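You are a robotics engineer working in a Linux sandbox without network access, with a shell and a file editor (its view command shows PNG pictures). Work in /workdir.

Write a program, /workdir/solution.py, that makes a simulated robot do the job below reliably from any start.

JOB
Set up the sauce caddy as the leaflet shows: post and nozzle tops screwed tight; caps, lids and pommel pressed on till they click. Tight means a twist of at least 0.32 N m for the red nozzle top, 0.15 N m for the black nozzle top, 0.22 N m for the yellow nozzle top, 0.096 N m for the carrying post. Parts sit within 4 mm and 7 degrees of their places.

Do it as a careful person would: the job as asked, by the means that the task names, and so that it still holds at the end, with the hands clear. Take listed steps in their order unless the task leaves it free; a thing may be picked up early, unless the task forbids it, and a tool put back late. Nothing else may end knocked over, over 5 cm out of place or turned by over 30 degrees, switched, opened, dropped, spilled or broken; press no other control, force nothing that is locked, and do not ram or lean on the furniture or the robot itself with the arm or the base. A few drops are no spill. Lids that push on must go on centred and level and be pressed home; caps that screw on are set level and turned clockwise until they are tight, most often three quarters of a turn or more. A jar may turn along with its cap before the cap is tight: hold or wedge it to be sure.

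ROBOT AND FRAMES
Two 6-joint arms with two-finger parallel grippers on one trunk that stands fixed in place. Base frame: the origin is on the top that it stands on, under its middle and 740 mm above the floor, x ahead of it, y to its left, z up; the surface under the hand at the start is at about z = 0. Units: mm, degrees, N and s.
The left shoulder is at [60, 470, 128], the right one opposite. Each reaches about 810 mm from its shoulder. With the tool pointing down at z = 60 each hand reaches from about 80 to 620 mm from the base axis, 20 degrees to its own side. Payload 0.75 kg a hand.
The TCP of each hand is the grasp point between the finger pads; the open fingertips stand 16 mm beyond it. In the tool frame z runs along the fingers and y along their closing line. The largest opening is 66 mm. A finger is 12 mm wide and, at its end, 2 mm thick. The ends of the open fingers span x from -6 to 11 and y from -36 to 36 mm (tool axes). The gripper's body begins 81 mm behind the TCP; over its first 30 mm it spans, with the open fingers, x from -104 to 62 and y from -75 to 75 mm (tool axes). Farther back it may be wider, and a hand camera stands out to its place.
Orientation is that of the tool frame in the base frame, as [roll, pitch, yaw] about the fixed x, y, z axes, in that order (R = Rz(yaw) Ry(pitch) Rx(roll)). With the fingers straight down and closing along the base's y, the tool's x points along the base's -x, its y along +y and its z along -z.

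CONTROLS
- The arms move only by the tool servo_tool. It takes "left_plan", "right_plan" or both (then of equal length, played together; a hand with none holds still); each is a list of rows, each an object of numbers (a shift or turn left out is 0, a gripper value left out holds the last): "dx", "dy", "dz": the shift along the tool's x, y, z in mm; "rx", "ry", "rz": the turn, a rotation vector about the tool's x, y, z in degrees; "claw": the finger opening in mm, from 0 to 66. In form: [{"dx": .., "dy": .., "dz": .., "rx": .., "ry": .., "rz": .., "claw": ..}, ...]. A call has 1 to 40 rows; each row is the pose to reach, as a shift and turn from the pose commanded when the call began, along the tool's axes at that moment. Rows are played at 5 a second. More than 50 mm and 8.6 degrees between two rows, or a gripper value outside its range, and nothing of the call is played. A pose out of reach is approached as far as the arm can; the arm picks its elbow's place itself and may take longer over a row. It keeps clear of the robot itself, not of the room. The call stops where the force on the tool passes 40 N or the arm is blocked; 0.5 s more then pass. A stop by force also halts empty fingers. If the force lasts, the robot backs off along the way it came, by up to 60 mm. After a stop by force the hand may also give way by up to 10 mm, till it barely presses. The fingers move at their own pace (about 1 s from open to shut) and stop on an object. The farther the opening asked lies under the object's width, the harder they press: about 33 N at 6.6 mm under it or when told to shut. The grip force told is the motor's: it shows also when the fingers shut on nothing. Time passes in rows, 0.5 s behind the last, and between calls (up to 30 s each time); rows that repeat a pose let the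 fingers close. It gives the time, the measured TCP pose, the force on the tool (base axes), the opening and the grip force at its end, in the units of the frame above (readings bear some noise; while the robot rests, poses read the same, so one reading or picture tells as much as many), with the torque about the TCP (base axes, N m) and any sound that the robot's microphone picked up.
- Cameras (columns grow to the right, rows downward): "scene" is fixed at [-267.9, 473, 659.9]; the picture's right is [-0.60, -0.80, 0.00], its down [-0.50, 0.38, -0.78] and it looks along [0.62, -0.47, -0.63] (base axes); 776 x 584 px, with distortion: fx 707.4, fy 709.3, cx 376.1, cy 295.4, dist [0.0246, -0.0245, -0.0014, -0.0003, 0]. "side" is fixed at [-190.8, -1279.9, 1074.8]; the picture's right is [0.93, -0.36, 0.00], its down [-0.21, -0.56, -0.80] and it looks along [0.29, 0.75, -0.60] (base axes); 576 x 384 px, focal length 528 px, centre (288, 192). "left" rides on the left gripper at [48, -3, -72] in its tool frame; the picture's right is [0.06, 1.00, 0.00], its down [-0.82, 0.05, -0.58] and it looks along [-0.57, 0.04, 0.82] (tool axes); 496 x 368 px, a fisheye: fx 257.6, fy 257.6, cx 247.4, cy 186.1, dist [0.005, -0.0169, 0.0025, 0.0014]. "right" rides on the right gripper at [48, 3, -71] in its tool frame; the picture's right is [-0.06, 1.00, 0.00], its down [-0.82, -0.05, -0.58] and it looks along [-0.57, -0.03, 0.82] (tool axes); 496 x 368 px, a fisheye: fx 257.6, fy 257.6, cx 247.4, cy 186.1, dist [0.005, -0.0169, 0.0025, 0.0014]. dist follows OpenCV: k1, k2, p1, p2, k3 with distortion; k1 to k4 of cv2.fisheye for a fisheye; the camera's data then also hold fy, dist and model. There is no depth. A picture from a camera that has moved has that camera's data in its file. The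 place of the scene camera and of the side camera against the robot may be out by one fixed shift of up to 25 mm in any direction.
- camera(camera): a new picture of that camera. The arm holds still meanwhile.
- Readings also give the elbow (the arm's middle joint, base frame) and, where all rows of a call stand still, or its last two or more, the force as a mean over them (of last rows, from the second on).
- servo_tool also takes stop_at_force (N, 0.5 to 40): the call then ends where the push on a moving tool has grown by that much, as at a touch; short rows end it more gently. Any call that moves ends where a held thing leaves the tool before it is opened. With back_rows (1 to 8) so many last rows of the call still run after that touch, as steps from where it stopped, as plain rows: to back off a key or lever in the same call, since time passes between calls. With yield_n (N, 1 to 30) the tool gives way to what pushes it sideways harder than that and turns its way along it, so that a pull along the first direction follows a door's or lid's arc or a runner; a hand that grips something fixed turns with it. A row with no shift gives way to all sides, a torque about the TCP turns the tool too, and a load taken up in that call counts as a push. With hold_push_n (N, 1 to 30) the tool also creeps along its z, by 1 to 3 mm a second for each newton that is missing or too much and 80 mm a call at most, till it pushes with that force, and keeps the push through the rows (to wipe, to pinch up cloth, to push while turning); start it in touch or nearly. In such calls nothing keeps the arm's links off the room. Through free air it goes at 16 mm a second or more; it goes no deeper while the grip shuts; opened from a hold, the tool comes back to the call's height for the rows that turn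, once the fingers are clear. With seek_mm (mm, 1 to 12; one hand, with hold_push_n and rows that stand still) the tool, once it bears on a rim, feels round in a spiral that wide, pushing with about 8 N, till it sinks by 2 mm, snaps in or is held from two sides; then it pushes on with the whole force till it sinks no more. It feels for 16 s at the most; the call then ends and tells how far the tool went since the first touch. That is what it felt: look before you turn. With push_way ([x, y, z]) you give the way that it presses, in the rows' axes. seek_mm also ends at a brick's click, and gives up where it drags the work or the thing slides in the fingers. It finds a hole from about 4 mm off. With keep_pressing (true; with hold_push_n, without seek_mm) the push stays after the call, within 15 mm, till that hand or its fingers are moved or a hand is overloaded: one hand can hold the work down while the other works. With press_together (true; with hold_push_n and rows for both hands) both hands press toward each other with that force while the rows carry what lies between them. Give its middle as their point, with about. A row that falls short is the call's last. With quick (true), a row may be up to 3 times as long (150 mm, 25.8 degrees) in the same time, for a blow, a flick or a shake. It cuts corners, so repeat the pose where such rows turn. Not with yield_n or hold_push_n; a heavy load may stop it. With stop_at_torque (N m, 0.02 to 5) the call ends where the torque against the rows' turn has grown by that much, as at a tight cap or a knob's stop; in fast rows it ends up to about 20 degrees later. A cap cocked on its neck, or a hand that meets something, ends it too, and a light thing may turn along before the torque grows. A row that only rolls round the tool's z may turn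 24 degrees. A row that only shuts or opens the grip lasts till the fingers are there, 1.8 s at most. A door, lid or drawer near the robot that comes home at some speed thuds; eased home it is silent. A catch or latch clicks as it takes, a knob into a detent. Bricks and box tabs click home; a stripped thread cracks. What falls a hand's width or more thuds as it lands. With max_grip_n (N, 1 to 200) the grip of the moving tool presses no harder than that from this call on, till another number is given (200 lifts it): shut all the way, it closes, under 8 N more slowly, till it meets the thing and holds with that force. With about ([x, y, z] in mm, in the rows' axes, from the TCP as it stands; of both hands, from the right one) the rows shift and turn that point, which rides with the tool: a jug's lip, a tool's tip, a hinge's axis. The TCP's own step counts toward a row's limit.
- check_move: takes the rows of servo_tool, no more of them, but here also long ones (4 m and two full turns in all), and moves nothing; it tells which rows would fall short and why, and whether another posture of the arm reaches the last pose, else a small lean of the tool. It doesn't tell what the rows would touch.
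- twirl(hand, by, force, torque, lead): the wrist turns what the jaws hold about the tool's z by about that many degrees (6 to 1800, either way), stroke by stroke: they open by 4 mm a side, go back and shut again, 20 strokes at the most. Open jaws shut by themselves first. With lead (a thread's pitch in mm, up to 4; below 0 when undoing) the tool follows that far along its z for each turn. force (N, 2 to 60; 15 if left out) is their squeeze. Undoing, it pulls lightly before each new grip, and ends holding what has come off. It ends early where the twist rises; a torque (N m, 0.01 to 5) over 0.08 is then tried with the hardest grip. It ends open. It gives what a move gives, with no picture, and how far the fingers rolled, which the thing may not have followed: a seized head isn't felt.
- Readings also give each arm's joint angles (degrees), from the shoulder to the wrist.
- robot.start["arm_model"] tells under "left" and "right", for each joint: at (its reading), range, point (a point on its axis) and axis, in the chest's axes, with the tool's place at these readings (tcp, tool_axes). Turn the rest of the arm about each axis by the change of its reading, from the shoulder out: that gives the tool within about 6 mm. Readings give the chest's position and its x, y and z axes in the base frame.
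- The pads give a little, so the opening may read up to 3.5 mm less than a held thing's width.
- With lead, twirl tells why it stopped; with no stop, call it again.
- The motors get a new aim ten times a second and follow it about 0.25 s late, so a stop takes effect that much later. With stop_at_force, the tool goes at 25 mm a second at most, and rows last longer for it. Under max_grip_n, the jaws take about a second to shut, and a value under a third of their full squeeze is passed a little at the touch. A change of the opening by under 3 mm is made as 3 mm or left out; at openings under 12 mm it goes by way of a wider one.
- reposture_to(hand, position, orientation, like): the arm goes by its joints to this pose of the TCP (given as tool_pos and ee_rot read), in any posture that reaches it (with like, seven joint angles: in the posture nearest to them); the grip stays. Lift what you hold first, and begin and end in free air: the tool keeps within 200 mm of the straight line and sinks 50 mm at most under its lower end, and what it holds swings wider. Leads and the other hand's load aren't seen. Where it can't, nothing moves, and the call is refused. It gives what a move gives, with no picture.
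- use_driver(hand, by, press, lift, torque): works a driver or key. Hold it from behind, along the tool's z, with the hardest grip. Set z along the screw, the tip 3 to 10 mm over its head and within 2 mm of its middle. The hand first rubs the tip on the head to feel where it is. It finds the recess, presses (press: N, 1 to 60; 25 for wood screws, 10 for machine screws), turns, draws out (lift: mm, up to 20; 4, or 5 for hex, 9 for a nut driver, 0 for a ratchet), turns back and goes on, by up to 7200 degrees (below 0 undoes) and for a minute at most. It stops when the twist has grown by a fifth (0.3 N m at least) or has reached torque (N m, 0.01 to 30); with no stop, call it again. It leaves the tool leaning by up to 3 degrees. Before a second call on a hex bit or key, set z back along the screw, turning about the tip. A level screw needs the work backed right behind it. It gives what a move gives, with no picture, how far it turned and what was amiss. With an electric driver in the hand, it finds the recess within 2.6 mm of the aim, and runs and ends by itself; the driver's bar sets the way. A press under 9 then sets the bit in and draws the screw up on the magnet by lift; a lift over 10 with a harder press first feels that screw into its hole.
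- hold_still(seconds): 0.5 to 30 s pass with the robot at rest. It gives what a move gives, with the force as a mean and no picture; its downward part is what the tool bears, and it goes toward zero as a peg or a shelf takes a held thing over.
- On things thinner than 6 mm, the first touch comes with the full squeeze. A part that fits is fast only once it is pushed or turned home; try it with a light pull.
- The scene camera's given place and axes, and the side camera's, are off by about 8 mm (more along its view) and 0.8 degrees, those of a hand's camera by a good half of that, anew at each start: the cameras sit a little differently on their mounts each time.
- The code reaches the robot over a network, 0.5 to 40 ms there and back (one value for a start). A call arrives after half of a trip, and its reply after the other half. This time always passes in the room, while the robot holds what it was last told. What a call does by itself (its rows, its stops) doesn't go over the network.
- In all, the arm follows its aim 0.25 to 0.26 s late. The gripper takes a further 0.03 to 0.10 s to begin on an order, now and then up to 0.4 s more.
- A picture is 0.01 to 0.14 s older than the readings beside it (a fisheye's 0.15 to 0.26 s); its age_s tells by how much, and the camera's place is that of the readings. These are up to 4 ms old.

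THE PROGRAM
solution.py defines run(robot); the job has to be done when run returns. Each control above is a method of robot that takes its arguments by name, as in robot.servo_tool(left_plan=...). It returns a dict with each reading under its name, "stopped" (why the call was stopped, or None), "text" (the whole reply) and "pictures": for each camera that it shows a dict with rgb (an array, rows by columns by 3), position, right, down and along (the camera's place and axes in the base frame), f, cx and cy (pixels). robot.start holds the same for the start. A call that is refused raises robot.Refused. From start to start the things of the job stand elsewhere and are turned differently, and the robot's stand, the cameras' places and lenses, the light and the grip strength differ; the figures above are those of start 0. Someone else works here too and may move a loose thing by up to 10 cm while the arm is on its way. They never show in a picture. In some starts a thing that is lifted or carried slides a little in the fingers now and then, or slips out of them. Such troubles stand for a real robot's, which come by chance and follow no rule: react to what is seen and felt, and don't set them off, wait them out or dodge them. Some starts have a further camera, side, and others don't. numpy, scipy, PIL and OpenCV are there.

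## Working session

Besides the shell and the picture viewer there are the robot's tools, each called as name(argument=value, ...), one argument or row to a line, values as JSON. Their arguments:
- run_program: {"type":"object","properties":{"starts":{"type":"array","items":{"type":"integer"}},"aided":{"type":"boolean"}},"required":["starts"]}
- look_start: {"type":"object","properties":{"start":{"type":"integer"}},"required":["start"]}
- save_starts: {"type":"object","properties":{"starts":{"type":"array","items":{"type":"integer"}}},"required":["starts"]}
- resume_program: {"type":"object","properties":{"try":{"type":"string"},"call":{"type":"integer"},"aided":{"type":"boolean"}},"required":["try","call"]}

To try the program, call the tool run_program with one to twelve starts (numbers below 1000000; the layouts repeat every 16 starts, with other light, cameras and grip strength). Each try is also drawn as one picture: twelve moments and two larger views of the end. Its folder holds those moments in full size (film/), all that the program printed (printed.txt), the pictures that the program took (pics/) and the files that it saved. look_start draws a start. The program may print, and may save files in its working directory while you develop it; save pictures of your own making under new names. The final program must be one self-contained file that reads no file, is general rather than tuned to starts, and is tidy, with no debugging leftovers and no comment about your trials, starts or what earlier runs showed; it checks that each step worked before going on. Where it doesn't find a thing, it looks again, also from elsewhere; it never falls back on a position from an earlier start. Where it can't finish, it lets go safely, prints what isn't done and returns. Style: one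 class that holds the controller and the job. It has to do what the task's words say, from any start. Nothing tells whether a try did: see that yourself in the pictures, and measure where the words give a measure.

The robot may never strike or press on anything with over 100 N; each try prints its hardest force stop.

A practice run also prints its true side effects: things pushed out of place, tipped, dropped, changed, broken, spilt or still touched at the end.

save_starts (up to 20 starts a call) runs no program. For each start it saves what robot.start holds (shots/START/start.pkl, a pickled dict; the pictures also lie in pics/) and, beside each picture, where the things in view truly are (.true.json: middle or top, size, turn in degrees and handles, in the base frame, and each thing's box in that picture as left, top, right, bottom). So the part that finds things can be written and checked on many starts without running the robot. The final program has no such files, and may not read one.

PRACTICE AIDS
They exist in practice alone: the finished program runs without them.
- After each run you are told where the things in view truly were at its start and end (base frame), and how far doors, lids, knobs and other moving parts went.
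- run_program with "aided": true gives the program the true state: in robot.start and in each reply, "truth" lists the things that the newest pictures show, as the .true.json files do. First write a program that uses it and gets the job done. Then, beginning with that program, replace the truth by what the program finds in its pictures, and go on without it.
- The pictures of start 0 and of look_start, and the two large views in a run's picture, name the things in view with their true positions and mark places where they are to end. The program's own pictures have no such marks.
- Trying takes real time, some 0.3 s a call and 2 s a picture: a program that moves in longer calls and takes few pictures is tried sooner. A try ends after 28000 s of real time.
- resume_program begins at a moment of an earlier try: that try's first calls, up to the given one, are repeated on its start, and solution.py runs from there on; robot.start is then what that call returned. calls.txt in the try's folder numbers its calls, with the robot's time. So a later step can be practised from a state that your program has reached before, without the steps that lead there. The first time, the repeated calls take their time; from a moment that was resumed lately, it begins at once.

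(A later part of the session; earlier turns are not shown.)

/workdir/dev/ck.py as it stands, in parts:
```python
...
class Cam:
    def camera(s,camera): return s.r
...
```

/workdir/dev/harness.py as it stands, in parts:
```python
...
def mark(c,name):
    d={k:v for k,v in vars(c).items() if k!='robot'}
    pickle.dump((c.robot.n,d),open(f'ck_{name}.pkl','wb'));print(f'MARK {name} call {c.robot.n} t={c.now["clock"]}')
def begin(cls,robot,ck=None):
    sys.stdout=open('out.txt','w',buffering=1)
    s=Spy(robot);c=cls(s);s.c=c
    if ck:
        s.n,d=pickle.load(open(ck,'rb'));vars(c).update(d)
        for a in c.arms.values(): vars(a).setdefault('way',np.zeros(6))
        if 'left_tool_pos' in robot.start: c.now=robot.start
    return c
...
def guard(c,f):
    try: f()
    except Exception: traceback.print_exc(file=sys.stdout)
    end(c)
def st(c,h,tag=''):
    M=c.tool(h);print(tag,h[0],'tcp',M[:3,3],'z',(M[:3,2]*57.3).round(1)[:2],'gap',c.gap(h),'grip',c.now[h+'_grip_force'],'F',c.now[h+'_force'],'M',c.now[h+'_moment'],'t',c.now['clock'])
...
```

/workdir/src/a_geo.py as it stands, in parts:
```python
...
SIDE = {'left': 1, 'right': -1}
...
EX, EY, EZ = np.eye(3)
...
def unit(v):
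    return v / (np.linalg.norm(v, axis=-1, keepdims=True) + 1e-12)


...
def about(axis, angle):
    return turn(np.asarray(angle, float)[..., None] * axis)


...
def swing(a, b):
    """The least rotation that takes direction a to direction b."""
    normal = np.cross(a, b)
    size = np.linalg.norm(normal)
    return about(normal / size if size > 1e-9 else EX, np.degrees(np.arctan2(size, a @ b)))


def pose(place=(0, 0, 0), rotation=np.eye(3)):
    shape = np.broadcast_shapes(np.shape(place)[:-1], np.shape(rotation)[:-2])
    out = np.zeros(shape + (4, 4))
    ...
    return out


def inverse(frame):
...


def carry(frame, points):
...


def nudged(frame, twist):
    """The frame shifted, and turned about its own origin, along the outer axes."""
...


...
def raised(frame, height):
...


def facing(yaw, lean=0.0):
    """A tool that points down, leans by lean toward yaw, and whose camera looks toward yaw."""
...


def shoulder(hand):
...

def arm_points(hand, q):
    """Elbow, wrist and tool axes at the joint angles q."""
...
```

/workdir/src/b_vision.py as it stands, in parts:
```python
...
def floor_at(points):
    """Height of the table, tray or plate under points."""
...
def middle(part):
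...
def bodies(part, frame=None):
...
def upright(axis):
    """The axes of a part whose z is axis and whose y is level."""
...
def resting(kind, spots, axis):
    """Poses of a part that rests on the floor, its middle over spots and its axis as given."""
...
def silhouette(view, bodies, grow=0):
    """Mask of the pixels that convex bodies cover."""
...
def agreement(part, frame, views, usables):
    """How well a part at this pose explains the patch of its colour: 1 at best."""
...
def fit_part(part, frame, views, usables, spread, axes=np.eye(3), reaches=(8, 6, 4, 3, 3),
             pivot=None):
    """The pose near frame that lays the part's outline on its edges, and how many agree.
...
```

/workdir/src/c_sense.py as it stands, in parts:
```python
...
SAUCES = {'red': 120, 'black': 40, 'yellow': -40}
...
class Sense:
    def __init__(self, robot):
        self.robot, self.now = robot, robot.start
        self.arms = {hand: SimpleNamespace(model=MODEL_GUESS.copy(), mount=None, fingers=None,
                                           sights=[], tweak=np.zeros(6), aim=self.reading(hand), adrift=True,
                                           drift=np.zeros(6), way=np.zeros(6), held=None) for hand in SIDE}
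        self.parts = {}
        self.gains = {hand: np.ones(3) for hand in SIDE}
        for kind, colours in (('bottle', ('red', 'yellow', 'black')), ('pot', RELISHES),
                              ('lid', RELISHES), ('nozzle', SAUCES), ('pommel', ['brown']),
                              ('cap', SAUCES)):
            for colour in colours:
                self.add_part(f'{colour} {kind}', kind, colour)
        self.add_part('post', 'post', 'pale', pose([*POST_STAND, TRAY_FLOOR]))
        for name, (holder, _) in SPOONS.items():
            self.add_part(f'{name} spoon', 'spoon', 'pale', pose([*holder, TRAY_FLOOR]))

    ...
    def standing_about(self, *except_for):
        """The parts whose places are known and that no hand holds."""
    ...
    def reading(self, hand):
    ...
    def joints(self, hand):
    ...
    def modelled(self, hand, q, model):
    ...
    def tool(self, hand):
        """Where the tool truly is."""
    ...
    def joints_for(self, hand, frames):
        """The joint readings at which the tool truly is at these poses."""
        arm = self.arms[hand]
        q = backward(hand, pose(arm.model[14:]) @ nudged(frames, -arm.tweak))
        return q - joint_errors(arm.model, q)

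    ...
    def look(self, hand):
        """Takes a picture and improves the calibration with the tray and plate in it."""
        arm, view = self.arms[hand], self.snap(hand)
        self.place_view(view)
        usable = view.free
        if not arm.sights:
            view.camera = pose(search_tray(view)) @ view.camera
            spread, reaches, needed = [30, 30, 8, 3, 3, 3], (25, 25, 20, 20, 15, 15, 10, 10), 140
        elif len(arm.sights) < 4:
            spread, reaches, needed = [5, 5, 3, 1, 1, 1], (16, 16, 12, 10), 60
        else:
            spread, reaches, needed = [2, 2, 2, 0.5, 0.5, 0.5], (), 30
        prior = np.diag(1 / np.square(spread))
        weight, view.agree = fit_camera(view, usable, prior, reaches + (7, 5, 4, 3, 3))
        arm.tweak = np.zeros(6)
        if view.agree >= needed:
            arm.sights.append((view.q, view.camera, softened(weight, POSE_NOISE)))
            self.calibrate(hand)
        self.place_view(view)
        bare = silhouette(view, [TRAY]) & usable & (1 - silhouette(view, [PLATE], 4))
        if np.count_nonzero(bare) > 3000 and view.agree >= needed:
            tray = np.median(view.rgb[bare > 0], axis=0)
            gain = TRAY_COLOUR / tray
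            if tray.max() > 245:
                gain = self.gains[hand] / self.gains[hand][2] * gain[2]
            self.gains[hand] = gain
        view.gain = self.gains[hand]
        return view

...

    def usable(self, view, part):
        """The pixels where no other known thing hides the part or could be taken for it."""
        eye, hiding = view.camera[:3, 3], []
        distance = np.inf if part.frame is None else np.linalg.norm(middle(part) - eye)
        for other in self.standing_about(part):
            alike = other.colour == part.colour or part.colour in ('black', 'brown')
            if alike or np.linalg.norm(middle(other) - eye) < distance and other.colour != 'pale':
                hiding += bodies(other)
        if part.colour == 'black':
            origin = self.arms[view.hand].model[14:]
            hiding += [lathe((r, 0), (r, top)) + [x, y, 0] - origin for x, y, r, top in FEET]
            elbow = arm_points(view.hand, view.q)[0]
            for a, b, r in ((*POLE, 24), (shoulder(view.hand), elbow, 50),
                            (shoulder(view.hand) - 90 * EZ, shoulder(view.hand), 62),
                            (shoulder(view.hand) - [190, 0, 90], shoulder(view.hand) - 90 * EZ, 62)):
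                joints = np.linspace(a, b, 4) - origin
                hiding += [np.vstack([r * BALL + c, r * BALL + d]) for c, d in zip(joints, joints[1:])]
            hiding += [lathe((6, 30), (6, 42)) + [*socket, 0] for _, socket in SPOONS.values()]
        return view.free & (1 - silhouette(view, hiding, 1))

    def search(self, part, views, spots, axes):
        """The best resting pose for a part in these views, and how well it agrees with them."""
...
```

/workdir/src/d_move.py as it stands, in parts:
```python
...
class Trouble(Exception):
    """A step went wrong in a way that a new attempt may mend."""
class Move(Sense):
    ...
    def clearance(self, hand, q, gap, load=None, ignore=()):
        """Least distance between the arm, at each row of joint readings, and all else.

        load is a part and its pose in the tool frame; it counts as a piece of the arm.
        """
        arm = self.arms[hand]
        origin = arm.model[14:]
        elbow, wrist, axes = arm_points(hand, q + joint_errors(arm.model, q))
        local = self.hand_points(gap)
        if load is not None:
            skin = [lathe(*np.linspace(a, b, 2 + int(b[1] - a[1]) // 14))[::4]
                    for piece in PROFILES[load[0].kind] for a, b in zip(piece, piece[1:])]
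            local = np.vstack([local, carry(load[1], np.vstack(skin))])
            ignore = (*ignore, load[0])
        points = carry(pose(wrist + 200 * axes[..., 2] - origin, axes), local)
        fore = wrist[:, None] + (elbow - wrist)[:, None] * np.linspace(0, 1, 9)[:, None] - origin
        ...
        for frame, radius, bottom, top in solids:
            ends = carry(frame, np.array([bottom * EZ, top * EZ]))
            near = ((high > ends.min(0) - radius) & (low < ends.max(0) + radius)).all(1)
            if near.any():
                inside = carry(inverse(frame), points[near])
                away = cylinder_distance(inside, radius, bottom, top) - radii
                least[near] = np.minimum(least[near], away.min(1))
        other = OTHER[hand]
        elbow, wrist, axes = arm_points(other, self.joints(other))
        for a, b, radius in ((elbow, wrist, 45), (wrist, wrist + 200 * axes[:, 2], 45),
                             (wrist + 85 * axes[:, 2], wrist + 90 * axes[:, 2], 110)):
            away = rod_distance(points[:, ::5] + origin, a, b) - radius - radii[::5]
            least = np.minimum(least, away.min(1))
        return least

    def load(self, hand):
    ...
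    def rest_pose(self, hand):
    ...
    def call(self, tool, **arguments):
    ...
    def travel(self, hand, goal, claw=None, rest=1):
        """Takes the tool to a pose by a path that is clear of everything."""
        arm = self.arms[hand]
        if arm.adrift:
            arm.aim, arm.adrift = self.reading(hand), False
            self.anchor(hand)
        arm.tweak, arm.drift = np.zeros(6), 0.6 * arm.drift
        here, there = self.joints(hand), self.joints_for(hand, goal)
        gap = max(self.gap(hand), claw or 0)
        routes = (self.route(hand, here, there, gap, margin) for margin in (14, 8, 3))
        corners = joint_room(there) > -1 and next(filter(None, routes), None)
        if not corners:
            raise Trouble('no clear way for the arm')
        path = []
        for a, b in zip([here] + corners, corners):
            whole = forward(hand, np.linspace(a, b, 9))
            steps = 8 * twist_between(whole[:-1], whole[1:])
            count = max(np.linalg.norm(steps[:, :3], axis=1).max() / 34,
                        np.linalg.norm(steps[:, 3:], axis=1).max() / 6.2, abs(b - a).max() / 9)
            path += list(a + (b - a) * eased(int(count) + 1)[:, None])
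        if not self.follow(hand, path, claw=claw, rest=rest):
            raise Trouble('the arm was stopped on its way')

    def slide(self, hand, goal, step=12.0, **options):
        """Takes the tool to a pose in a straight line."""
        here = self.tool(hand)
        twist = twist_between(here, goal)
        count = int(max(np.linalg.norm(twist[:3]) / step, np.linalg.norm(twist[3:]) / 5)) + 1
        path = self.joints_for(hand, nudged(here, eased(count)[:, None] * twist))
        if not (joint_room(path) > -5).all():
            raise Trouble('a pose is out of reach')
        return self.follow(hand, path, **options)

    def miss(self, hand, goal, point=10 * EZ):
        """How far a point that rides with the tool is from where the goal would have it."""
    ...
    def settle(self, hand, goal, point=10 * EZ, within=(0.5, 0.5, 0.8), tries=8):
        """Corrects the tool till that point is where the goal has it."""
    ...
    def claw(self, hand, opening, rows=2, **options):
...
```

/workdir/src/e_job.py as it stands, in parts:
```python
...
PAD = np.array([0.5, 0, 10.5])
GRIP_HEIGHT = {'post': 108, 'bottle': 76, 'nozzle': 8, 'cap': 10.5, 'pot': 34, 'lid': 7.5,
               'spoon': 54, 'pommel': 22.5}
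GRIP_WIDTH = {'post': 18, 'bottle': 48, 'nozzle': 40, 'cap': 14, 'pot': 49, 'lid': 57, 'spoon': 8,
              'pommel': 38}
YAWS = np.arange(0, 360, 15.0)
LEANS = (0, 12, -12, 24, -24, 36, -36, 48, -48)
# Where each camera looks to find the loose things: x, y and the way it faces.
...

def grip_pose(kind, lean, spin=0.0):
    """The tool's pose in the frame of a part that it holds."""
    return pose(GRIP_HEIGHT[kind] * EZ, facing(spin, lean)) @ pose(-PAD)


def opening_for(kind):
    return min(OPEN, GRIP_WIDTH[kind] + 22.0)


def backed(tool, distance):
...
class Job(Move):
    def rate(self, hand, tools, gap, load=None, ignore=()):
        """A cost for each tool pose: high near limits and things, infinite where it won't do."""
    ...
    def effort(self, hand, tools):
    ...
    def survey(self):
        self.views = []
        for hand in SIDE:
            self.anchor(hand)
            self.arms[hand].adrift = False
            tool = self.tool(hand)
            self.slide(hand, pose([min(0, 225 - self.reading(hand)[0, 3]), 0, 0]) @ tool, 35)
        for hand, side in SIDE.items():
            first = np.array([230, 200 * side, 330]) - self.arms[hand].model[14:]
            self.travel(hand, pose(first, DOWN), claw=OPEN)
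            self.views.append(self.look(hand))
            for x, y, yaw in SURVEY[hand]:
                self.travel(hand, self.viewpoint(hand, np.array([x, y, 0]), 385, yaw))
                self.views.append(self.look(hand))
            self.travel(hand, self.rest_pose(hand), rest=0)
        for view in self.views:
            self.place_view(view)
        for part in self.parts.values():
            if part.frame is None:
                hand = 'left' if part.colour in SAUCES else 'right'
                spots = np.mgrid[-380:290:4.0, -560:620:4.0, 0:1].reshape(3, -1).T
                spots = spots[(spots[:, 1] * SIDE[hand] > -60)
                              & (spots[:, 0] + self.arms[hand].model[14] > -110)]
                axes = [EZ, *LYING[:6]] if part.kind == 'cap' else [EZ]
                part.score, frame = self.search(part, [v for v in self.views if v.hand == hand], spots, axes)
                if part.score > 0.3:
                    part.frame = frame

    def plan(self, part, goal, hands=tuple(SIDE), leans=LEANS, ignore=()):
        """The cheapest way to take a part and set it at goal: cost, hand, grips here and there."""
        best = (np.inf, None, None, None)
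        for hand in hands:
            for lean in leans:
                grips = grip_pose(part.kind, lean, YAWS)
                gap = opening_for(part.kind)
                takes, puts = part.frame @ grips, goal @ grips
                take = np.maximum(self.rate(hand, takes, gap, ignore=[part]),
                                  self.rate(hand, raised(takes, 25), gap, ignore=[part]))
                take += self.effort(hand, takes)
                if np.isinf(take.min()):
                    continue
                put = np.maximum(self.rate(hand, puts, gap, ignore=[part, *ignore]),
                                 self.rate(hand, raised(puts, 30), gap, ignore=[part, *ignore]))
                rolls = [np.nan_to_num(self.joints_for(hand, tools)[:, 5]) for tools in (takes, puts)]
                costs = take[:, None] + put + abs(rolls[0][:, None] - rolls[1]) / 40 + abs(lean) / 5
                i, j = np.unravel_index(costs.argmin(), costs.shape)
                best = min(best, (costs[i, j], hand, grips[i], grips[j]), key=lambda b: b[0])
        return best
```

View /workdir/tmp/a.png

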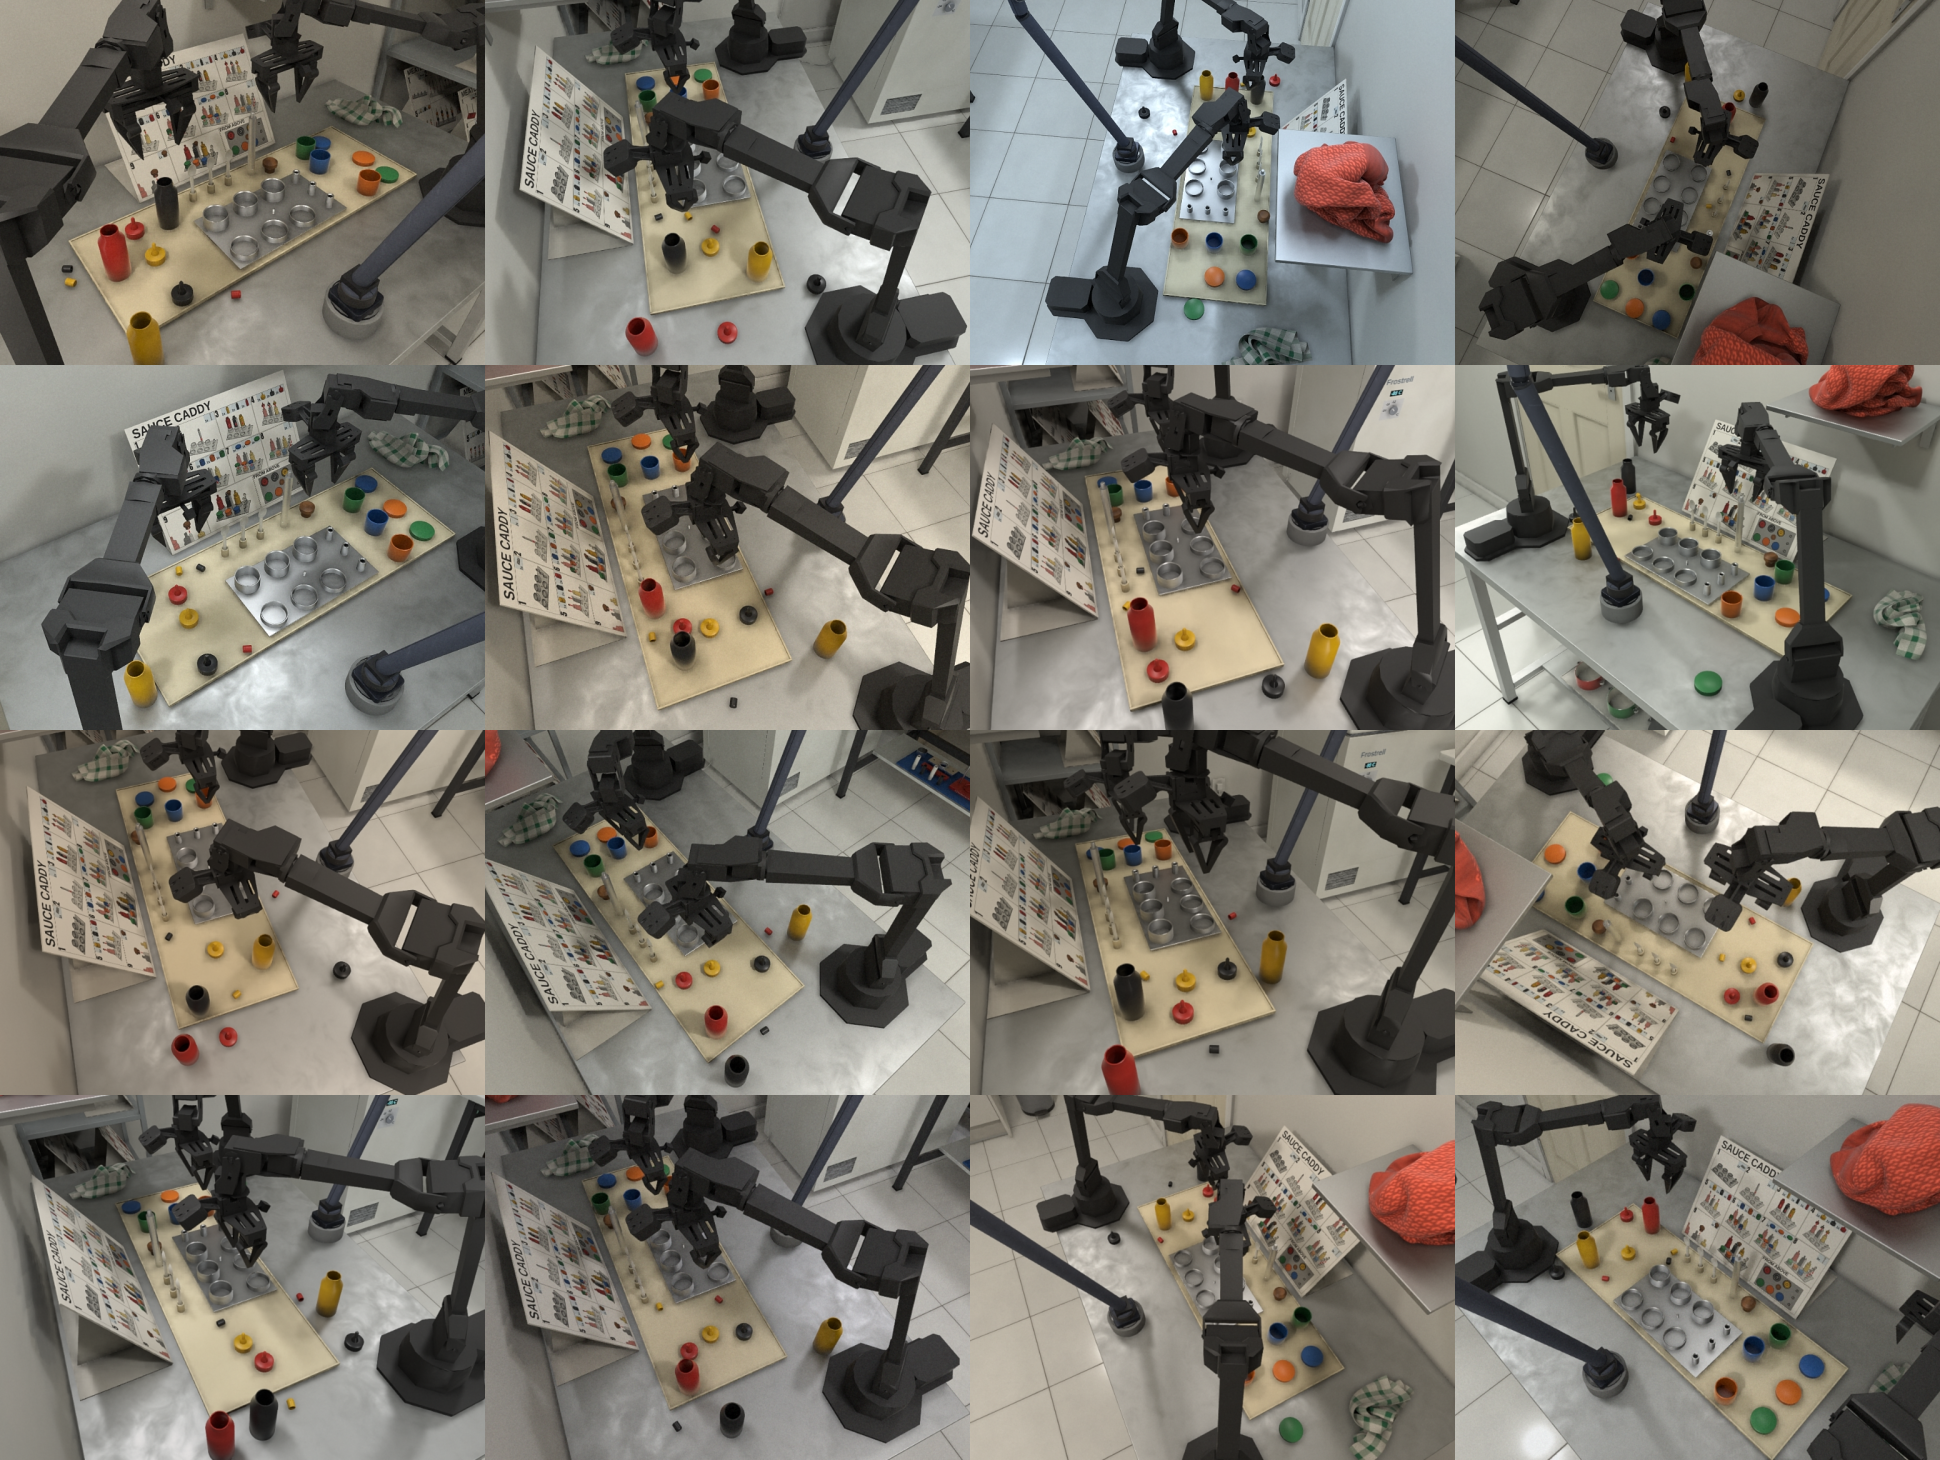

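```bash
cd /workdir; python - <<'E'
import re
s=open('src/c_sense.py').read()
s=s.replace("sights=[], tweak=np.zeros(6), aim=self.reading(hand), adrift=True,\n                                           drift=np.zeros(6), way=np.zeros(6), held=None) for hand in SIDE}",
"sights=[], aim=self.reading(hand), adrift=True,\n                                           drift=np.zeros(6), way=np.zeros(6), held=None,\n                                           parked=True, busy=False) for hand in SIDE}")
s=s.replace("""        arm = self.arms[hand]
        return nudged(self.modelled(hand, self.joints(hand), arm.model), arm.tweak)
""","""        return self.modelled(hand, self.joints(hand), self.arms[hand].model)
""")
s=s.replace("pose(arm.model[14:]) @ nudged(frames, -arm.tweak))","pose(arm.model[14:]) @ frames)")
s=s.replace("        arm.tweak = np.zeros(6)\n","")
s=s.replace("        usable = view.free\n","        things = [b for part in self.standing_about() for b in bodies(part)] + self.held_bodies(view)\n        usable = view.free & (1 - silhouette(view, things, 3))\n")
s=s.replace("""    def usable(self, view, part):
        \"\"\"The pixels where no other known thing hides the part or could be taken for it.\"\"\"
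        eye, hiding = view.camera[:3, 3], []
""","""    def held_bodies(self, view):
        part = self.arms[view.hand].held
        return [] if part is None else bodies(part, view.tool @ part.in_hand)

    def usable(self, view, part):
        \"\"\"The pixels where no other known thing hides the part or could be taken for it.\"\"\"
        eye, hiding = view.camera[:3, 3], [] if part.in_hand is not None else self.held_bodies(view)
""")
open('src/c_sense.py','w').write(s)
s=open('src/d_move.py').read()
s=s.replace("""        elbow, wrist, axes = arm_points(other, self.joints(other))
""","""        station = (self.joints(other) if self.arms[other].busy
                   else self.joints_for(other, self.rest_pose(other)))
        elbow, wrist, axes = arm_points(other, station)
""")
s=s.replace("""        arm = self.arms[hand]
        if arm.adrift:
""","""        arm, other = self.arms[hand], self.arms[OTHER[hand]]
        if not (other.parked or other.busy):
            self.park(OTHER[hand])
        arm.parked = False
        if arm.adrift:
""")
s=s.replace("arm.tweak, arm.drift = np.zeros(6), 0.6 * arm.drift","arm.drift = 0.6 * arm.drift")
s=s.replace("""    def slide(self""","""    def park(self, hand):
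        self.travel(hand, self.rest_pose(hand), rest=0)
        self.arms[hand].parked = True

    def slide(self""")
s+='''
    def roll(self, hand, by, step=20.0, rest=0, **options):
        """Turns the last joint alone, clockwise as seen along the tool; tells if it got there."""
        arm = self.arms[hand]
        count = int(np.ceil(abs(by) / step))
        rows = [{'rz': float(by * min(k + 1, count) / count)} for k in range(count + rest)]
        stopped = self.call('servo_tool', **{hand + '_plan': rows}, **options)['stopped']
        arm.aim = self.reading(hand) if stopped else arm.aim @ pose(rotation=about(EZ, by))
        return not stopped

    def twist(self, hand):
        """The torque with which the wrist turns clockwise."""
        return -float(self.reading(hand)[:3, 2] @ self.now[hand + '_moment'])
'''
open('src/d_move.py','w').write(s)
s=open('src/e_job.py').read()
s=s.replace("            self.travel(hand, self.rest_pose(hand), rest=0)\n","            self.park(hand)\n")
i=s.index("    def plan(")
s=s[:i]+'''    def plan(self, part, goal, hands=tuple(SIDE), leans=LEANS, ignore=()):
        """The cheapest way to take a part and set it at goal, turned about its axis as suits."""
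        best = SimpleNamespace(cost=np.inf)
        gap, approach = opening_for(part.kind), pose(APPROACH[part.kind])
        for hand in hands:
            for lean in leans:
                if abs(lean) / 5 > best.cost:
                    break
                grips = grip_pose(part.kind, lean, YAWS)
                takes, puts = part.frame @ grips, goal @ grips
                take = np.max([self.rate(hand, tools, gap, ignore=[part])
                               for tools in (takes, raised(takes, 25), takes @ approach)], axis=0)
                if np.isinf(take.min()):
                    continue
                put = np.max([self.rate(hand, tools, gap, ignore=[part, *ignore])
                              for tools in (puts, raised(puts, 40), puts @ approach)], axis=0)
                rolls = [np.nan_to_num(self.joints_for(hand, tools)[:, 5]) for tools in (takes, puts)]
                costs = ((take + self.effort(hand, takes))[:, None] + put
                         + abs(rolls[0][:, None] - rolls[1]) / 40 + abs(lean) / 5)
                i, j = np.unravel_index(costs.argmin(), costs.shape)
                if costs[i, j] < best.cost:
                    best = SimpleNamespace(cost=costs[i, j], hand=hand, grip=grips[i], lean=lean,
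                                           goal=puts[j] @ inverse(grips[i]))
        return best

    def refit(self, part, view, radius=12.0):
        """Corrects where a loose part is from a near view."""
        spots = middle(part) + np.mgrid[-radius:radius:13j, -radius:radius:13j, 0:1].reshape(3, -1).T
        axis = part.frame[:3, 2]
        score, frame = self.search(part, [view], spots, [axis])
        if score < 0.45:
            raise Trouble(f'the {part.name} is not where it was')
        frame, _ = fit_part(part, frame, [view], [self.usable(view, part)],
                            [5, 5, 1, 0.1, 0.1, 20 * (abs(axis[2]) < 0.7) + 0.01], reaches=(4, 3, 3))
        part.frame = pose(frame[:3, 3], swing(axis, frame[:3, 2]) @ part.frame[:3, :3])
        return score

    def check_hold(self, hand, view):
        """Measures how the held part lies in the fingers."""
        part = self.arms[hand].held
        pivot = carry(inverse(part.in_hand), PAD[None])[0]
        usable = self.usable(view, part)
        frame, agree = fit_part(part, view.tool @ part.in_hand, [view], [usable], [2, 1, 2, 2, 4, 1],
                                view.tool[:3, :3], (14, 10, 7, 5, 4, 3, 3), pivot)
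        part.in_hand = inverse(view.tool) @ frame
        return agreement(part, frame, [view], [usable]), agree

    def take(self, part, hand, grip):
        arm, approach = self.arms[hand], pose(APPROACH[part.kind])
        self.travel(hand, part.frame @ grip @ approach, claw=opening_for(part.kind))
        self.refit(part, self.look(hand))
        self.settle(hand, part.frame @ grip @ approach, within=(3, 3, 8), tries=2)
        self.slide(hand, part.frame @ grip)
        self.settle(hand, part.frame @ grip, within=(1.5, 1.5, 2), tries=2)
        self.refit(part, self.look(hand), 6)
        self.settle(hand, part.frame @ grip, within=(0.9, 0.9, 1.5), tries=3)
        self.claw(hand, 0, max_grip_n=200)
        arm.held, part.in_hand = part, inverse(self.tool(hand)) @ part.frame
        self.slide(hand, raised(self.tool(hand), 30))
'''
s=s.replace("YAWS = np","# From where, in the tool's frame, the open fingers close in on each kind of part.\nAPPROACH = {'post': (34, 0, 0), 'bottle': (0, 0, -50), 'nozzle': (0, 0, -40), 'cap': (0, 0, -35),\n            'pot': (0, 0, -35), 'lid': (0, 0, -35), 'spoon': (0, 0, -35), 'pommel': (0, 0, -35)}\nYAWS = np")
open('src/e_job.py','w').write(s)
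s=open('dev/harness.py').read()
s=s.replace("vars(a).setdefault('way',np.zeros(6))","vars(a).setdefault('way',np.zeros(6));vars(a).setdefault('parked',True);vars(a).setdefault('busy',False)")
s+='''
def short(v):
    from types import SimpleNamespace as N
    if isinstance(v,N): return getattr(v,'name',None) or ('view' if hasattr(v,'rgb') else '{'+' '.join(f'{k}={short(x)}' for k,x in vars(v).items())+'}')
    if isinstance(v,np.ndarray):
        if v.shape==(4,4): return f'<{v[:3,3]} z{(v[:3,2]*57.3).round(1)}>'
        return str(v.round(2)) if v.size<10 else f'arr{v.shape}'
    if isinstance(v,(tuple,list)): return '('+','.join(short(x) for x in v[:6])+')'
    if isinstance(v,float): return f'{v:.2f}'
    return str(v)
def trace(cls,names):
    "subclass that prints calls and results"
    class T(cls): pass
    depth=[0]
    def wrap(n):
        f=getattr(cls,n)
        def g(s,*a,**k):
            pre='  '*depth[0];depth[0]+=1;n0=s.robot.n
            big=n in('take','put','fit_on','bring','screw','press','survey','seat')
            if big: print(pre+f'>{n}',*[short(x) for x in a],f'[{n0}] t={s.now["clock"]}')
            try: r=f(s,*a,**k)
            except Exception as e: print(pre+f'!{n}',*[short(x) for x in a][:1],repr(e),f'[{s.robot.n}]');raise
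            finally: depth[0]-=1
            extra=''
            for x in a:
                if hasattr(x,'kind') and n in('refit','take','inspect','find'): extra=short(x.frame)
            if n=='check_hold': extra=short(s.arms[a[0]].held.in_hand)
            if n=='look': r_=f'agree {r.agree}'
            else: r_=short(r)
            print(pre+f'{n}',*[short(x) for x in a][:1],'->',r_,extra,f'[{s.robot.n}]')
            return r
        setattr(T,n,g)
    for n in names.split():
        if hasattr(cls,n): wrap(n)
    return T
'''
open('dev/harness.py','w').write(s)
E
cat > solution.py <<'E'
import sys; sys.path[:0]=['/workdir/src','/workdir/dev']
from e_job import *
from harness import *
def run(robot):
    c=begin(trace(Job,'take refit check_hold plan settle look claw'),robot,'/workdir/runs/023_start4/ck_end.pkl')
    def f():
        p=c.parts['post'];p.in_hand=None;p.frame=pose([0,0,12]);p.done=True;c.arms['right'].held=None
        c.claw('right',40);c.slide('right',raised(c.tool('right'),70))
        c.arms['left'].parked=False;c.arms['left'].adrift=True
        c.slide('left',backed(c.tool('left'),60))
        c.park('right');c.park('left')
        for col in ('yellow','black','red'):
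            p=c.parts[col+' bottle'];goal=pose([50,SAUCES[col],12])
            w=c.plan(p,goal);h=w.hand
            c.take(p,h,w.grip);st(c,h)
            c.check_hold(h,c.look(h))
            c.travel(h,raised(w.goal@inverse(p.in_hand),42));st(c,h)
            c.check_hold(h,c.look(h))
            T=w.goal@inverse(p.in_hand);foot=p.in_hand[:3,3]
            c.settle(h,raised(T,36),foot,within=(.7,.7,2.5),tries=5)
            c.slide(h,raised(T,22),free=False);print('in',c.miss(h,T,foot));st(c,h)
            if c.miss(h,T,foot)[2]>26: mark(c,'stuck');c.look(h);return
            c.slide(h,raised(T,-1.5),free=False);print('down',c.miss(h,T,foot));st(c,h)
            p.frame=c.tool(h)@p.in_hand
            c.claw(h,66);c.arms[h].held=p.in_hand=None;p.frame=w.goal
            c.look(h)
            c.slide(h,backed(c.tool(h),50));c.look(h);mark(c,col)
    guard(c,f)
E
cd dev; python - <<'E'
from ck import *
c=load('023_start4','end')
for a in c.arms.values(): a.parked=True;a.busy=False
p=c.parts['post'];p.in_hand=None;p.frame=pose([0,0,12]);c.arms['right'].held=None
for col in ('yellow','black','red'):
    p=c.parts[col+' bottle'];t=time.time();w=c.plan(p,pose([50,SAUCES[col],12]));print(w.cost,w.hand,w.lean,time.time()-t);p.frame=w.goal
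E
```

```text
37.57103826043129 left 48 0.3982861042022705
3.0475790758509014 left 0 0.2646670341491699
2.897246023016625 left 0 0.4310321807861328
```

```bash
cd /workdir; python - <<'E'
s=open('src/e_job.py').read()
i=s.index("    def plan(");j=s.index("    def refit(")
s=s[:i]+'''    def plan(self, part, place, leans, hands=tuple(SIDE), judge=None, ignore=()):
        """The cheapest way to take a part and set it down on a place.

        leans are those of the tool, in pairs for taking and setting down. judge gives a cost
        to each way that the part's axis may then point.
        """
        best, axis = SimpleNamespace(cost=np.inf), part.frame[:3, 2]
        gap, approach = opening_for(part.kind), pose(APPROACH[part.kind])
        heading = np.degrees(np.arctan2(axis[1], axis[0]))
        families = [YAWS] if abs(axis[2]) > 0.7 else [[heading], [heading + 180]]
        height = GRIP_HEIGHT[part.kind] if axis[2] > 0.7 else LYING_GRIP[part.kind]
        for (lean, lean_there), hand, yaws in itertools.product(leans, hands, families):
            takes = pose(part.frame[:3, 3] + height * axis, facing(yaws, lean)) @ pose(-PAD)
            grips, axes = inverse(part.frame) @ takes, facing(YAWS, lean_there)
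            turned = axes @ grips[0, :3, :3].T
            liked = abs(lean) / 5 + (np.zeros(len(YAWS)) if judge is None else judge(turned[:, :, 2]))
            if liked.min() >= best.cost:
                continue
            lowest = (np.vstack(BODIES[part.kind]) @ turned[0, 2]).min()
            feet = place - lowest * EZ - HEIGHT[part.kind] / 2 * turned[:, :, 2] * [1, 1, 0]
            puts = pose(feet, turned) @ grips[0]
            take, put = (np.max([self.rate(hand, poses, gap, ignore=[part, *ignore]) for poses
                                 in (tools, raised(tools, rise), tools @ approach)], axis=0)
                         for tools, rise in ((takes, 28), (puts, 40)))
            rolls = [np.nan_to_num(self.joints_for(hand, tools)[:, 5]) for tools in (takes, puts)]
            costs = ((take + self.effort(hand, takes))[:, None] + put + liked
                     + abs(rolls[0][:, None] - rolls[1]) / 60)
            if part.kind == 'spoon' and axis[2] > 0.7:
                costs = np.where(np.eye(len(YAWS)), costs, np.inf)
            i, j = np.unravel_index(costs.argmin(), costs.shape)
            if costs[i, j] < best.cost:
                best = SimpleNamespace(cost=costs[i, j], hand=hand, grip=grips[i], lean=lean,
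                                       goal=puts[j] @ inverse(grips[i]))
        return best

    def free_spots(self, part, middle_y, count=4):
        """Level places near that y of the base with room for the part and a hand."""
        origin = self.arms['left'].model[14:]
        spots = np.mgrid[100:420:15.0, -330:331:15.0, 0:1].reshape(3, -1).T - origin * [1, 1, 0]
        size = max(RADIUS[part.kind], 0 if part.frame[2, 2] > 0.7 else HEIGHT[part.kind] / 2)
        floors = floor_at(spots[:, None] + (size + 12) * CIRCLE)
        spots[:, 2] = floors[:, 0]
        things = [(*fixture[:2], fixture[2] + fixture[3] / 2) for fixture in FIXTURES]
        things += [(x - origin[0], y - origin[1], r + top / 2) for x, y, r, top in FEET]
        things += [(*middle(other)[:2], RADIUS[other.kind] + middle(other)[2])
                   for other in self.standing_about(part)]
        things = np.array(things)
        room = (np.linalg.norm(spots[:, None, :2] - things[:, :2], axis=-1) - things[:, 2]).min(1) - size
        merit = np.minimum(room, 70) - 0.3 * np.hypot(*(spots + origin - [170, middle_y, 0])[:, :2].T)
        merit[(np.ptp(floors, axis=1) > 0) | (room < 12)] = -np.inf
        best = []
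        while len(best) < count and merit.max() > -np.inf:
            best.append(spots[merit.argmax()])
            merit[np.linalg.norm(spots - best[-1], axis=1) < 50] = -np.inf
        return best

    def hand_over(self, part, place, leans, ignore):
        """The cheapest way to set an upright part down where it can better be taken from."""
        best, frame = SimpleNamespace(cost=np.inf), part.frame
        for spot in self.free_spots(part, 0):
            way = self.plan(part, spot, LEANS)
            if way.cost < best.cost:
                part.frame = way.goal
                way.cost += self.plan(part, place, leans, ignore=ignore).cost
                part.frame = frame
                best = min(best, way, key=cost)
        return best

    def righting(self, part):
        """The next move that brings a part that lies, or stands on its head, nearer to upright."""
        side = np.sign(middle(part)[1] + self.arms['left'].model[15])
        spots = self.free_spots(part, 0, 3) + self.free_spots(part, 150 * side, 2)

        def upward(axes):
            return np.where(axes[:, 2] > 0.9, 0, np.inf)

        def handy(spot, hand):
            outward = unit((spot + self.arms[hand].model[14:] - shoulder(hand)) * [1, 1, 0])
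            return lambda axes: np.where(abs(axes[:, 2]) < 0.4, 6 + 6 * axes @ outward, np.inf)

        if abs(part.frame[2, 2]) < 0.7:
            way = min((self.plan(part, spot, TIPPING, judge=upward) for spot in spots), key=cost)
            if way.cost < 24:
                return way
        leans = LEANS[:5] if abs(part.frame[2, 2]) < 0.7 else TIPPING
        return min((self.plan(part, spot, leans, [hand], handy(spot, hand))
                    for spot in spots for hand in SIDE), key=cost)

'''+s[j:]
s=s.replace("LEANS = (0, 12, -12, 24, -24, 36, -36, 48, -48)","LEANS = [(lean, lean) for lean in (0, 12, -12, 24, -24, 36, -36, 48, -48)]\nTIPPING = [(43, -37), (-37, 43)]")
s=s.replace("GRIP_WIDTH =","LYING_GRIP = {'post': 85, 'bottle': 60, 'nozzle': 8, 'cap': 9.5, 'pot': 24, 'lid': 6, 'spoon': 50,\n              'pommel': 22.5}\nGRIP_WIDTH =")
i=s.index("def grip_pose");j=s.index("def opening_for")
s=s[:i]+"def cost(way):\n    return way.cost\n\n\n"+s[j:]
s+='''
    def release(self, hand, frame):
        """Lets go of the part, which is then thought to be at frame, and draws back."""
        arm, part = self.arms[hand], self.arms[hand].held
        self.claw(hand, opening_for(part.kind))
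        arm.held, part.in_hand, part.frame = None, None, frame
        self.slide(hand, self.tool(hand) @ pose(APPROACH[part.kind]), rest=1)

    def shift(self, part, way):
        """Takes a part and sets it down on a free spot."""
        hand = way.hand
        self.take(part, hand, way.grip)
        self.travel(hand, raised(way.goal @ inverse(part.in_hand), 22))
        self.check_hold(hand, self.look(hand))
        tool = way.goal @ way.grip
        lowest = np.vstack(bodies(part, tool @ part.in_hand))[:, 2].min()
        self.slide(hand, raised(tool, floor_at(way.goal[:3, 3]) - lowest - 1), 8, free=False)
        frame = self.tool(hand) @ part.in_hand
        axis = np.sign(frame[2, 2]) * EZ if abs(frame[2, 2]) > 0.7 else unit(frame[:3, 2] * [1, 1, 0])
        self.release(hand, resting(part.kind, carry(frame, HEIGHT[part.kind] / 2 * EZ[None])[0], axis))
        self.refit(part, self.look(hand))

    def fetch(self, part, place, leans, ignore=()):
        """Takes a part so that it can be set on its place; gives the hand and the part's goal."""
        for _ in range(6):
            if part.frame[2, 2] > 0.7:
                way = self.plan(part, place, leans, ignore=ignore)
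                detour = way if way.cost < 10 else self.hand_over(part, place, leans, ignore)
                if way.cost < detour.cost + 4:
                    self.take(part, way.hand, way.grip)
                    return way.hand, way.goal
            else:
                detour = self.righting(part)
            if np.isinf(detour.cost):
                break
            self.shift(part, detour)
        raise Trouble(f'there is no way to take the {part.name}')
'''
open('src/e_job.py','w').write(s)
s=open('src/a_geo.py').read()
s=s.replace("from types import","import itertools\nfrom types import")
open('src/a_geo.py','w').write(s)
E
cat > solution.py <<'E'
import sys; sys.path[:0]=['/workdir/src','/workdir/dev']
from e_job import *
from harness import *
def run(robot):
    c=begin(trace(Job,'take refit check_hold hand_over fetch shift settle look claw'),robot,'/workdir/runs/023_start4/ck_end.pkl')
    def f():
        p=c.parts['post'];p.in_hand=None;p.frame=pose([0,0,12]);p.done=True;c.arms['right'].held=None
        c.claw('right',40);c.slide('right',raised(c.tool('right'),70))
        c.arms['left'].busy=True;c.arms['left'].adrift=True
        c.slide('left',backed(c.tool('left'),60))
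        c.park('right');c.arms['left'].busy=False;c.park('left')
        for col in ('yellow','black','red'):
            p=c.parts[col+' bottle']
            h,goal=c.fetch(p,np.array([50,SAUCES[col],12.]),LEANS);st(c,h)
            c.check_hold(h,c.look(h))
            c.travel(h,raised(goal@inverse(p.in_hand),42));st(c,h)
            c.check_hold(h,c.look(h))
            T=goal@inverse(p.in_hand);foot=p.in_hand[:3,3]
            c.settle(h,raised(T,36),foot,within=(.7,.7,2.5),tries=5)
            c.slide(h,raised(T,22),free=False);print('in',c.miss(h,T,foot));st(c,h)
            if c.miss(h,T,foot)[2]>26: mark(c,'stuck');c.look(h);return
            c.slide(h,raised(T,-1.5),free=False);print('down',c.miss(h,T,foot));st(c,h)
            c.release(h,goal);c.look(h);mark(c,col)
    guard(c,f)
E
cd dev; cat > p1.py <<'E'
from ck import *
from harness import short
c=load('023_start4','end')
for a in c.arms.values(): a.parked=True;a.busy=False
p=c.parts['post'];p.in_hand=None;p.frame=pose([0,0,12]);c.arms['right'].held=None
for kind,z in(('bottle',12),('nozzle',114),('cap',142)):
  for col in ('yellow','black','red'):
    p=c.parts[col+' '+kind];t=time.time();P=np.array([50,SAUCES[col],z*1.])
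    while p.frame[2,2]<.7:
        w=c.righting(p);print('  right',short(w),round(time.time()-t,1));f=w.goal
        p.frame=resting(kind,f[:3,3],EZ if f[2,2]>.7 else unit(f[:3,2]*[1,1,0]))
    w=c.plan(p,P,LEANS[:5]);print(p.name,short(w),round(time.time()-t,1))
    if w.cost>10: w=c.hand_over(p,P,LEANS[:5],());print('  over',short(w),round(time.time()-t,1))
    p.frame=pose(P)
E
python p1.py
```

```text
yellow bottle {cost=inf} 0.3
  over {cost=5.88 hand=left grip=<[-0.3 -0.4 86.5] z[  0.   -0.  -57.3]> lean=0 goal=<[-144.7  144.8    0. ] z[-0.  -0.  57.3]>} 1.9
black bottle {cost=3.01 hand=left grip=<[ 0.1 -0.5 86.5] z[ -0.    0.  -57.3]> lean=0 goal=<[50. 40. 12.] z[-0.   0.  57.3]>} 0.3
red bottle {cost=2.89 hand=left grip=<[ 0.4 -0.4 86.5] z[ -0.   -0.  -57.3]> lean=0 goal=<[ 50. 120.  12.] z[-0.  -0.  57.3]>} 0.2
yellow nozzle {cost=13.58 hand=left grip=<[-4.6  1.2 17.4] z[ 22.5  -6.  -52.3]> lean=-24 goal=<[ 50. -40. 114.] z[ 0.   0.  57.3]>} 0.3
  over {cost=5.34 hand=left grip=<[-0.4 -0.3 18.5] z[  0.    0.  -57.3]> lean=0 goal=<[-144.7  144.8    0. ] z[ 0.   0.  57.3]>} 2.4
black nozzle {cost=7.34 hand=left grip=<[ 0.4  1.6 18.4] z[ -3.1 -11.5 -56. ]> lean=12 goal=<[ 50.  40. 114.] z[ 0.  -0.  57.3]>} 0.4
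red nozzle {cost=4.56 hand=left grip=<[ 0.1 -0.5 18.5] z[ -0.    0.  -57.3]> lean=0 goal=<[ 50. 120. 114.] z[-0.   0.  57.3]>} 0.2
  right {cost=21.23 hand=left grip=<[-8.1  0.  16.2] z[ 45.8  -0.  -34.5]> lean=-37 goal=<[-174.   191.1    1.2] z[-5.  -8.6 56.4]>} 0.5
yellow cap {cost=3.18 hand=right grip=<[ 0.  -1.7 20.9] z[  0.   11.9 -56. ]> lean=12 goal=<[ 50. -40. 142.] z[-0.   0.  57.3]>} 0.7
black cap {cost=inf} 0.3
  over {cost=inf} 3.1
red cap {cost=2.99 hand=left grip=<[-0.4 -0.2 21. ] z[ -0.   -0.  -57.3]> lean=0 goal=<[ 50. 120. 142.] z[ 0.  -0.  57.3]>} 0.2
```

resume_program(
  try="023_start4",
  call=255,
)

```text
start 4: the program ran to its end; ended at 452 s after 70 calls; force stops 0; side effects: none; picture: runs/024_start4/film.png
truly, at the start (base frame, mm): red squeeze bottle middle [456.0, 384.0, 57.0], turned 64.0 degrees; black squeeze bottle middle [407.0, 295.0, 66.0], turned -90.0 degrees; yellow squeeze bottle middle [223.0, 368.0, 57.0], turned 129.0 degrees; green relish pot middle [385.0, -294.0, 31.0], turned 19.0 degrees; relish spoon middle [427.0, 60.0, 60.0], turned -90.0 degrees; orange relish pot middle [209.0, -277.0, 31.0], turned 119.0 degrees; relish spoon middle [427.0, 10.0, 60.0], turned -90.0 degrees; blue relish pot middle [298.0, -287.0, 31.0], turned 21.0 degrees; relish spoon middle [427.0, -40.0, 60.0], turned -90.0 degrees; red nozzle top middle [381.0, 209.0, 31.0], turned 64.0 degrees; red tip cap middle [193.0, 155.0, 16.0], turned 167.0 degrees; black nozzle top middle [207.0, 239.0, 31.0], turned -56.0 degrees; black tip cap middle [419.0, 130.0, 16.0], turned 92.0 degrees; yellow nozzle top middle [317.0, 218.0, 31.0], turned -90.0 degrees; yellow tip cap middle [438.0, 176.0, 16.0], turned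 1.0 degrees; green pot lid middle [227.0, -375.0, 15.0], turned -90.0 degrees
truly, at the end (base frame, mm): red squeeze bottle middle [456.0, 384.0, 57.0], turned 64.0 degrees; black squeeze bottle middle [327.0, -15.0, 72.0], turned -77.0 degrees; yellow squeeze bottle middle [326.0, -95.0, 72.0], turned 55.0 degrees; green relish pot middle [385.0, -294.0, 31.0], turned 19.0 degrees; relish spoon middle [427.0, 60.0, 60.0], turned -90.0 degrees; orange relish pot middle [209.0, -277.0, 31.0], turned 119.0 degrees; relish spoon middle [427.0, 10.0, 60.0], turned -90.0 degrees; blue relish pot middle [298.0, -287.0, 31.0], turned 21.0 degrees; relish spoon middle [427.0, -40.0, 60.0], turned -90.0 degrees; red nozzle top middle [381.0, 209.0, 31.0], turned 64.0 degrees; red tip cap middle [192.0, 157.0, 16.0], turned 150.0 degrees; black nozzle top middle [207.0, 239.0, 31.0], turned -56.0 degrees; black tip cap middle [418.0, 132.0, 16.0], turned 114.0 degrees; yellow nozzle top middle [317.0, 218.0, 31.0], turned -90.0 degrees; yellow tip cap middle [439.0, 178.0, 16.0], turned 67.0 degrees; green pot lid middle [227.0, -375.0, 15.0], turned -90.0 degrees
```

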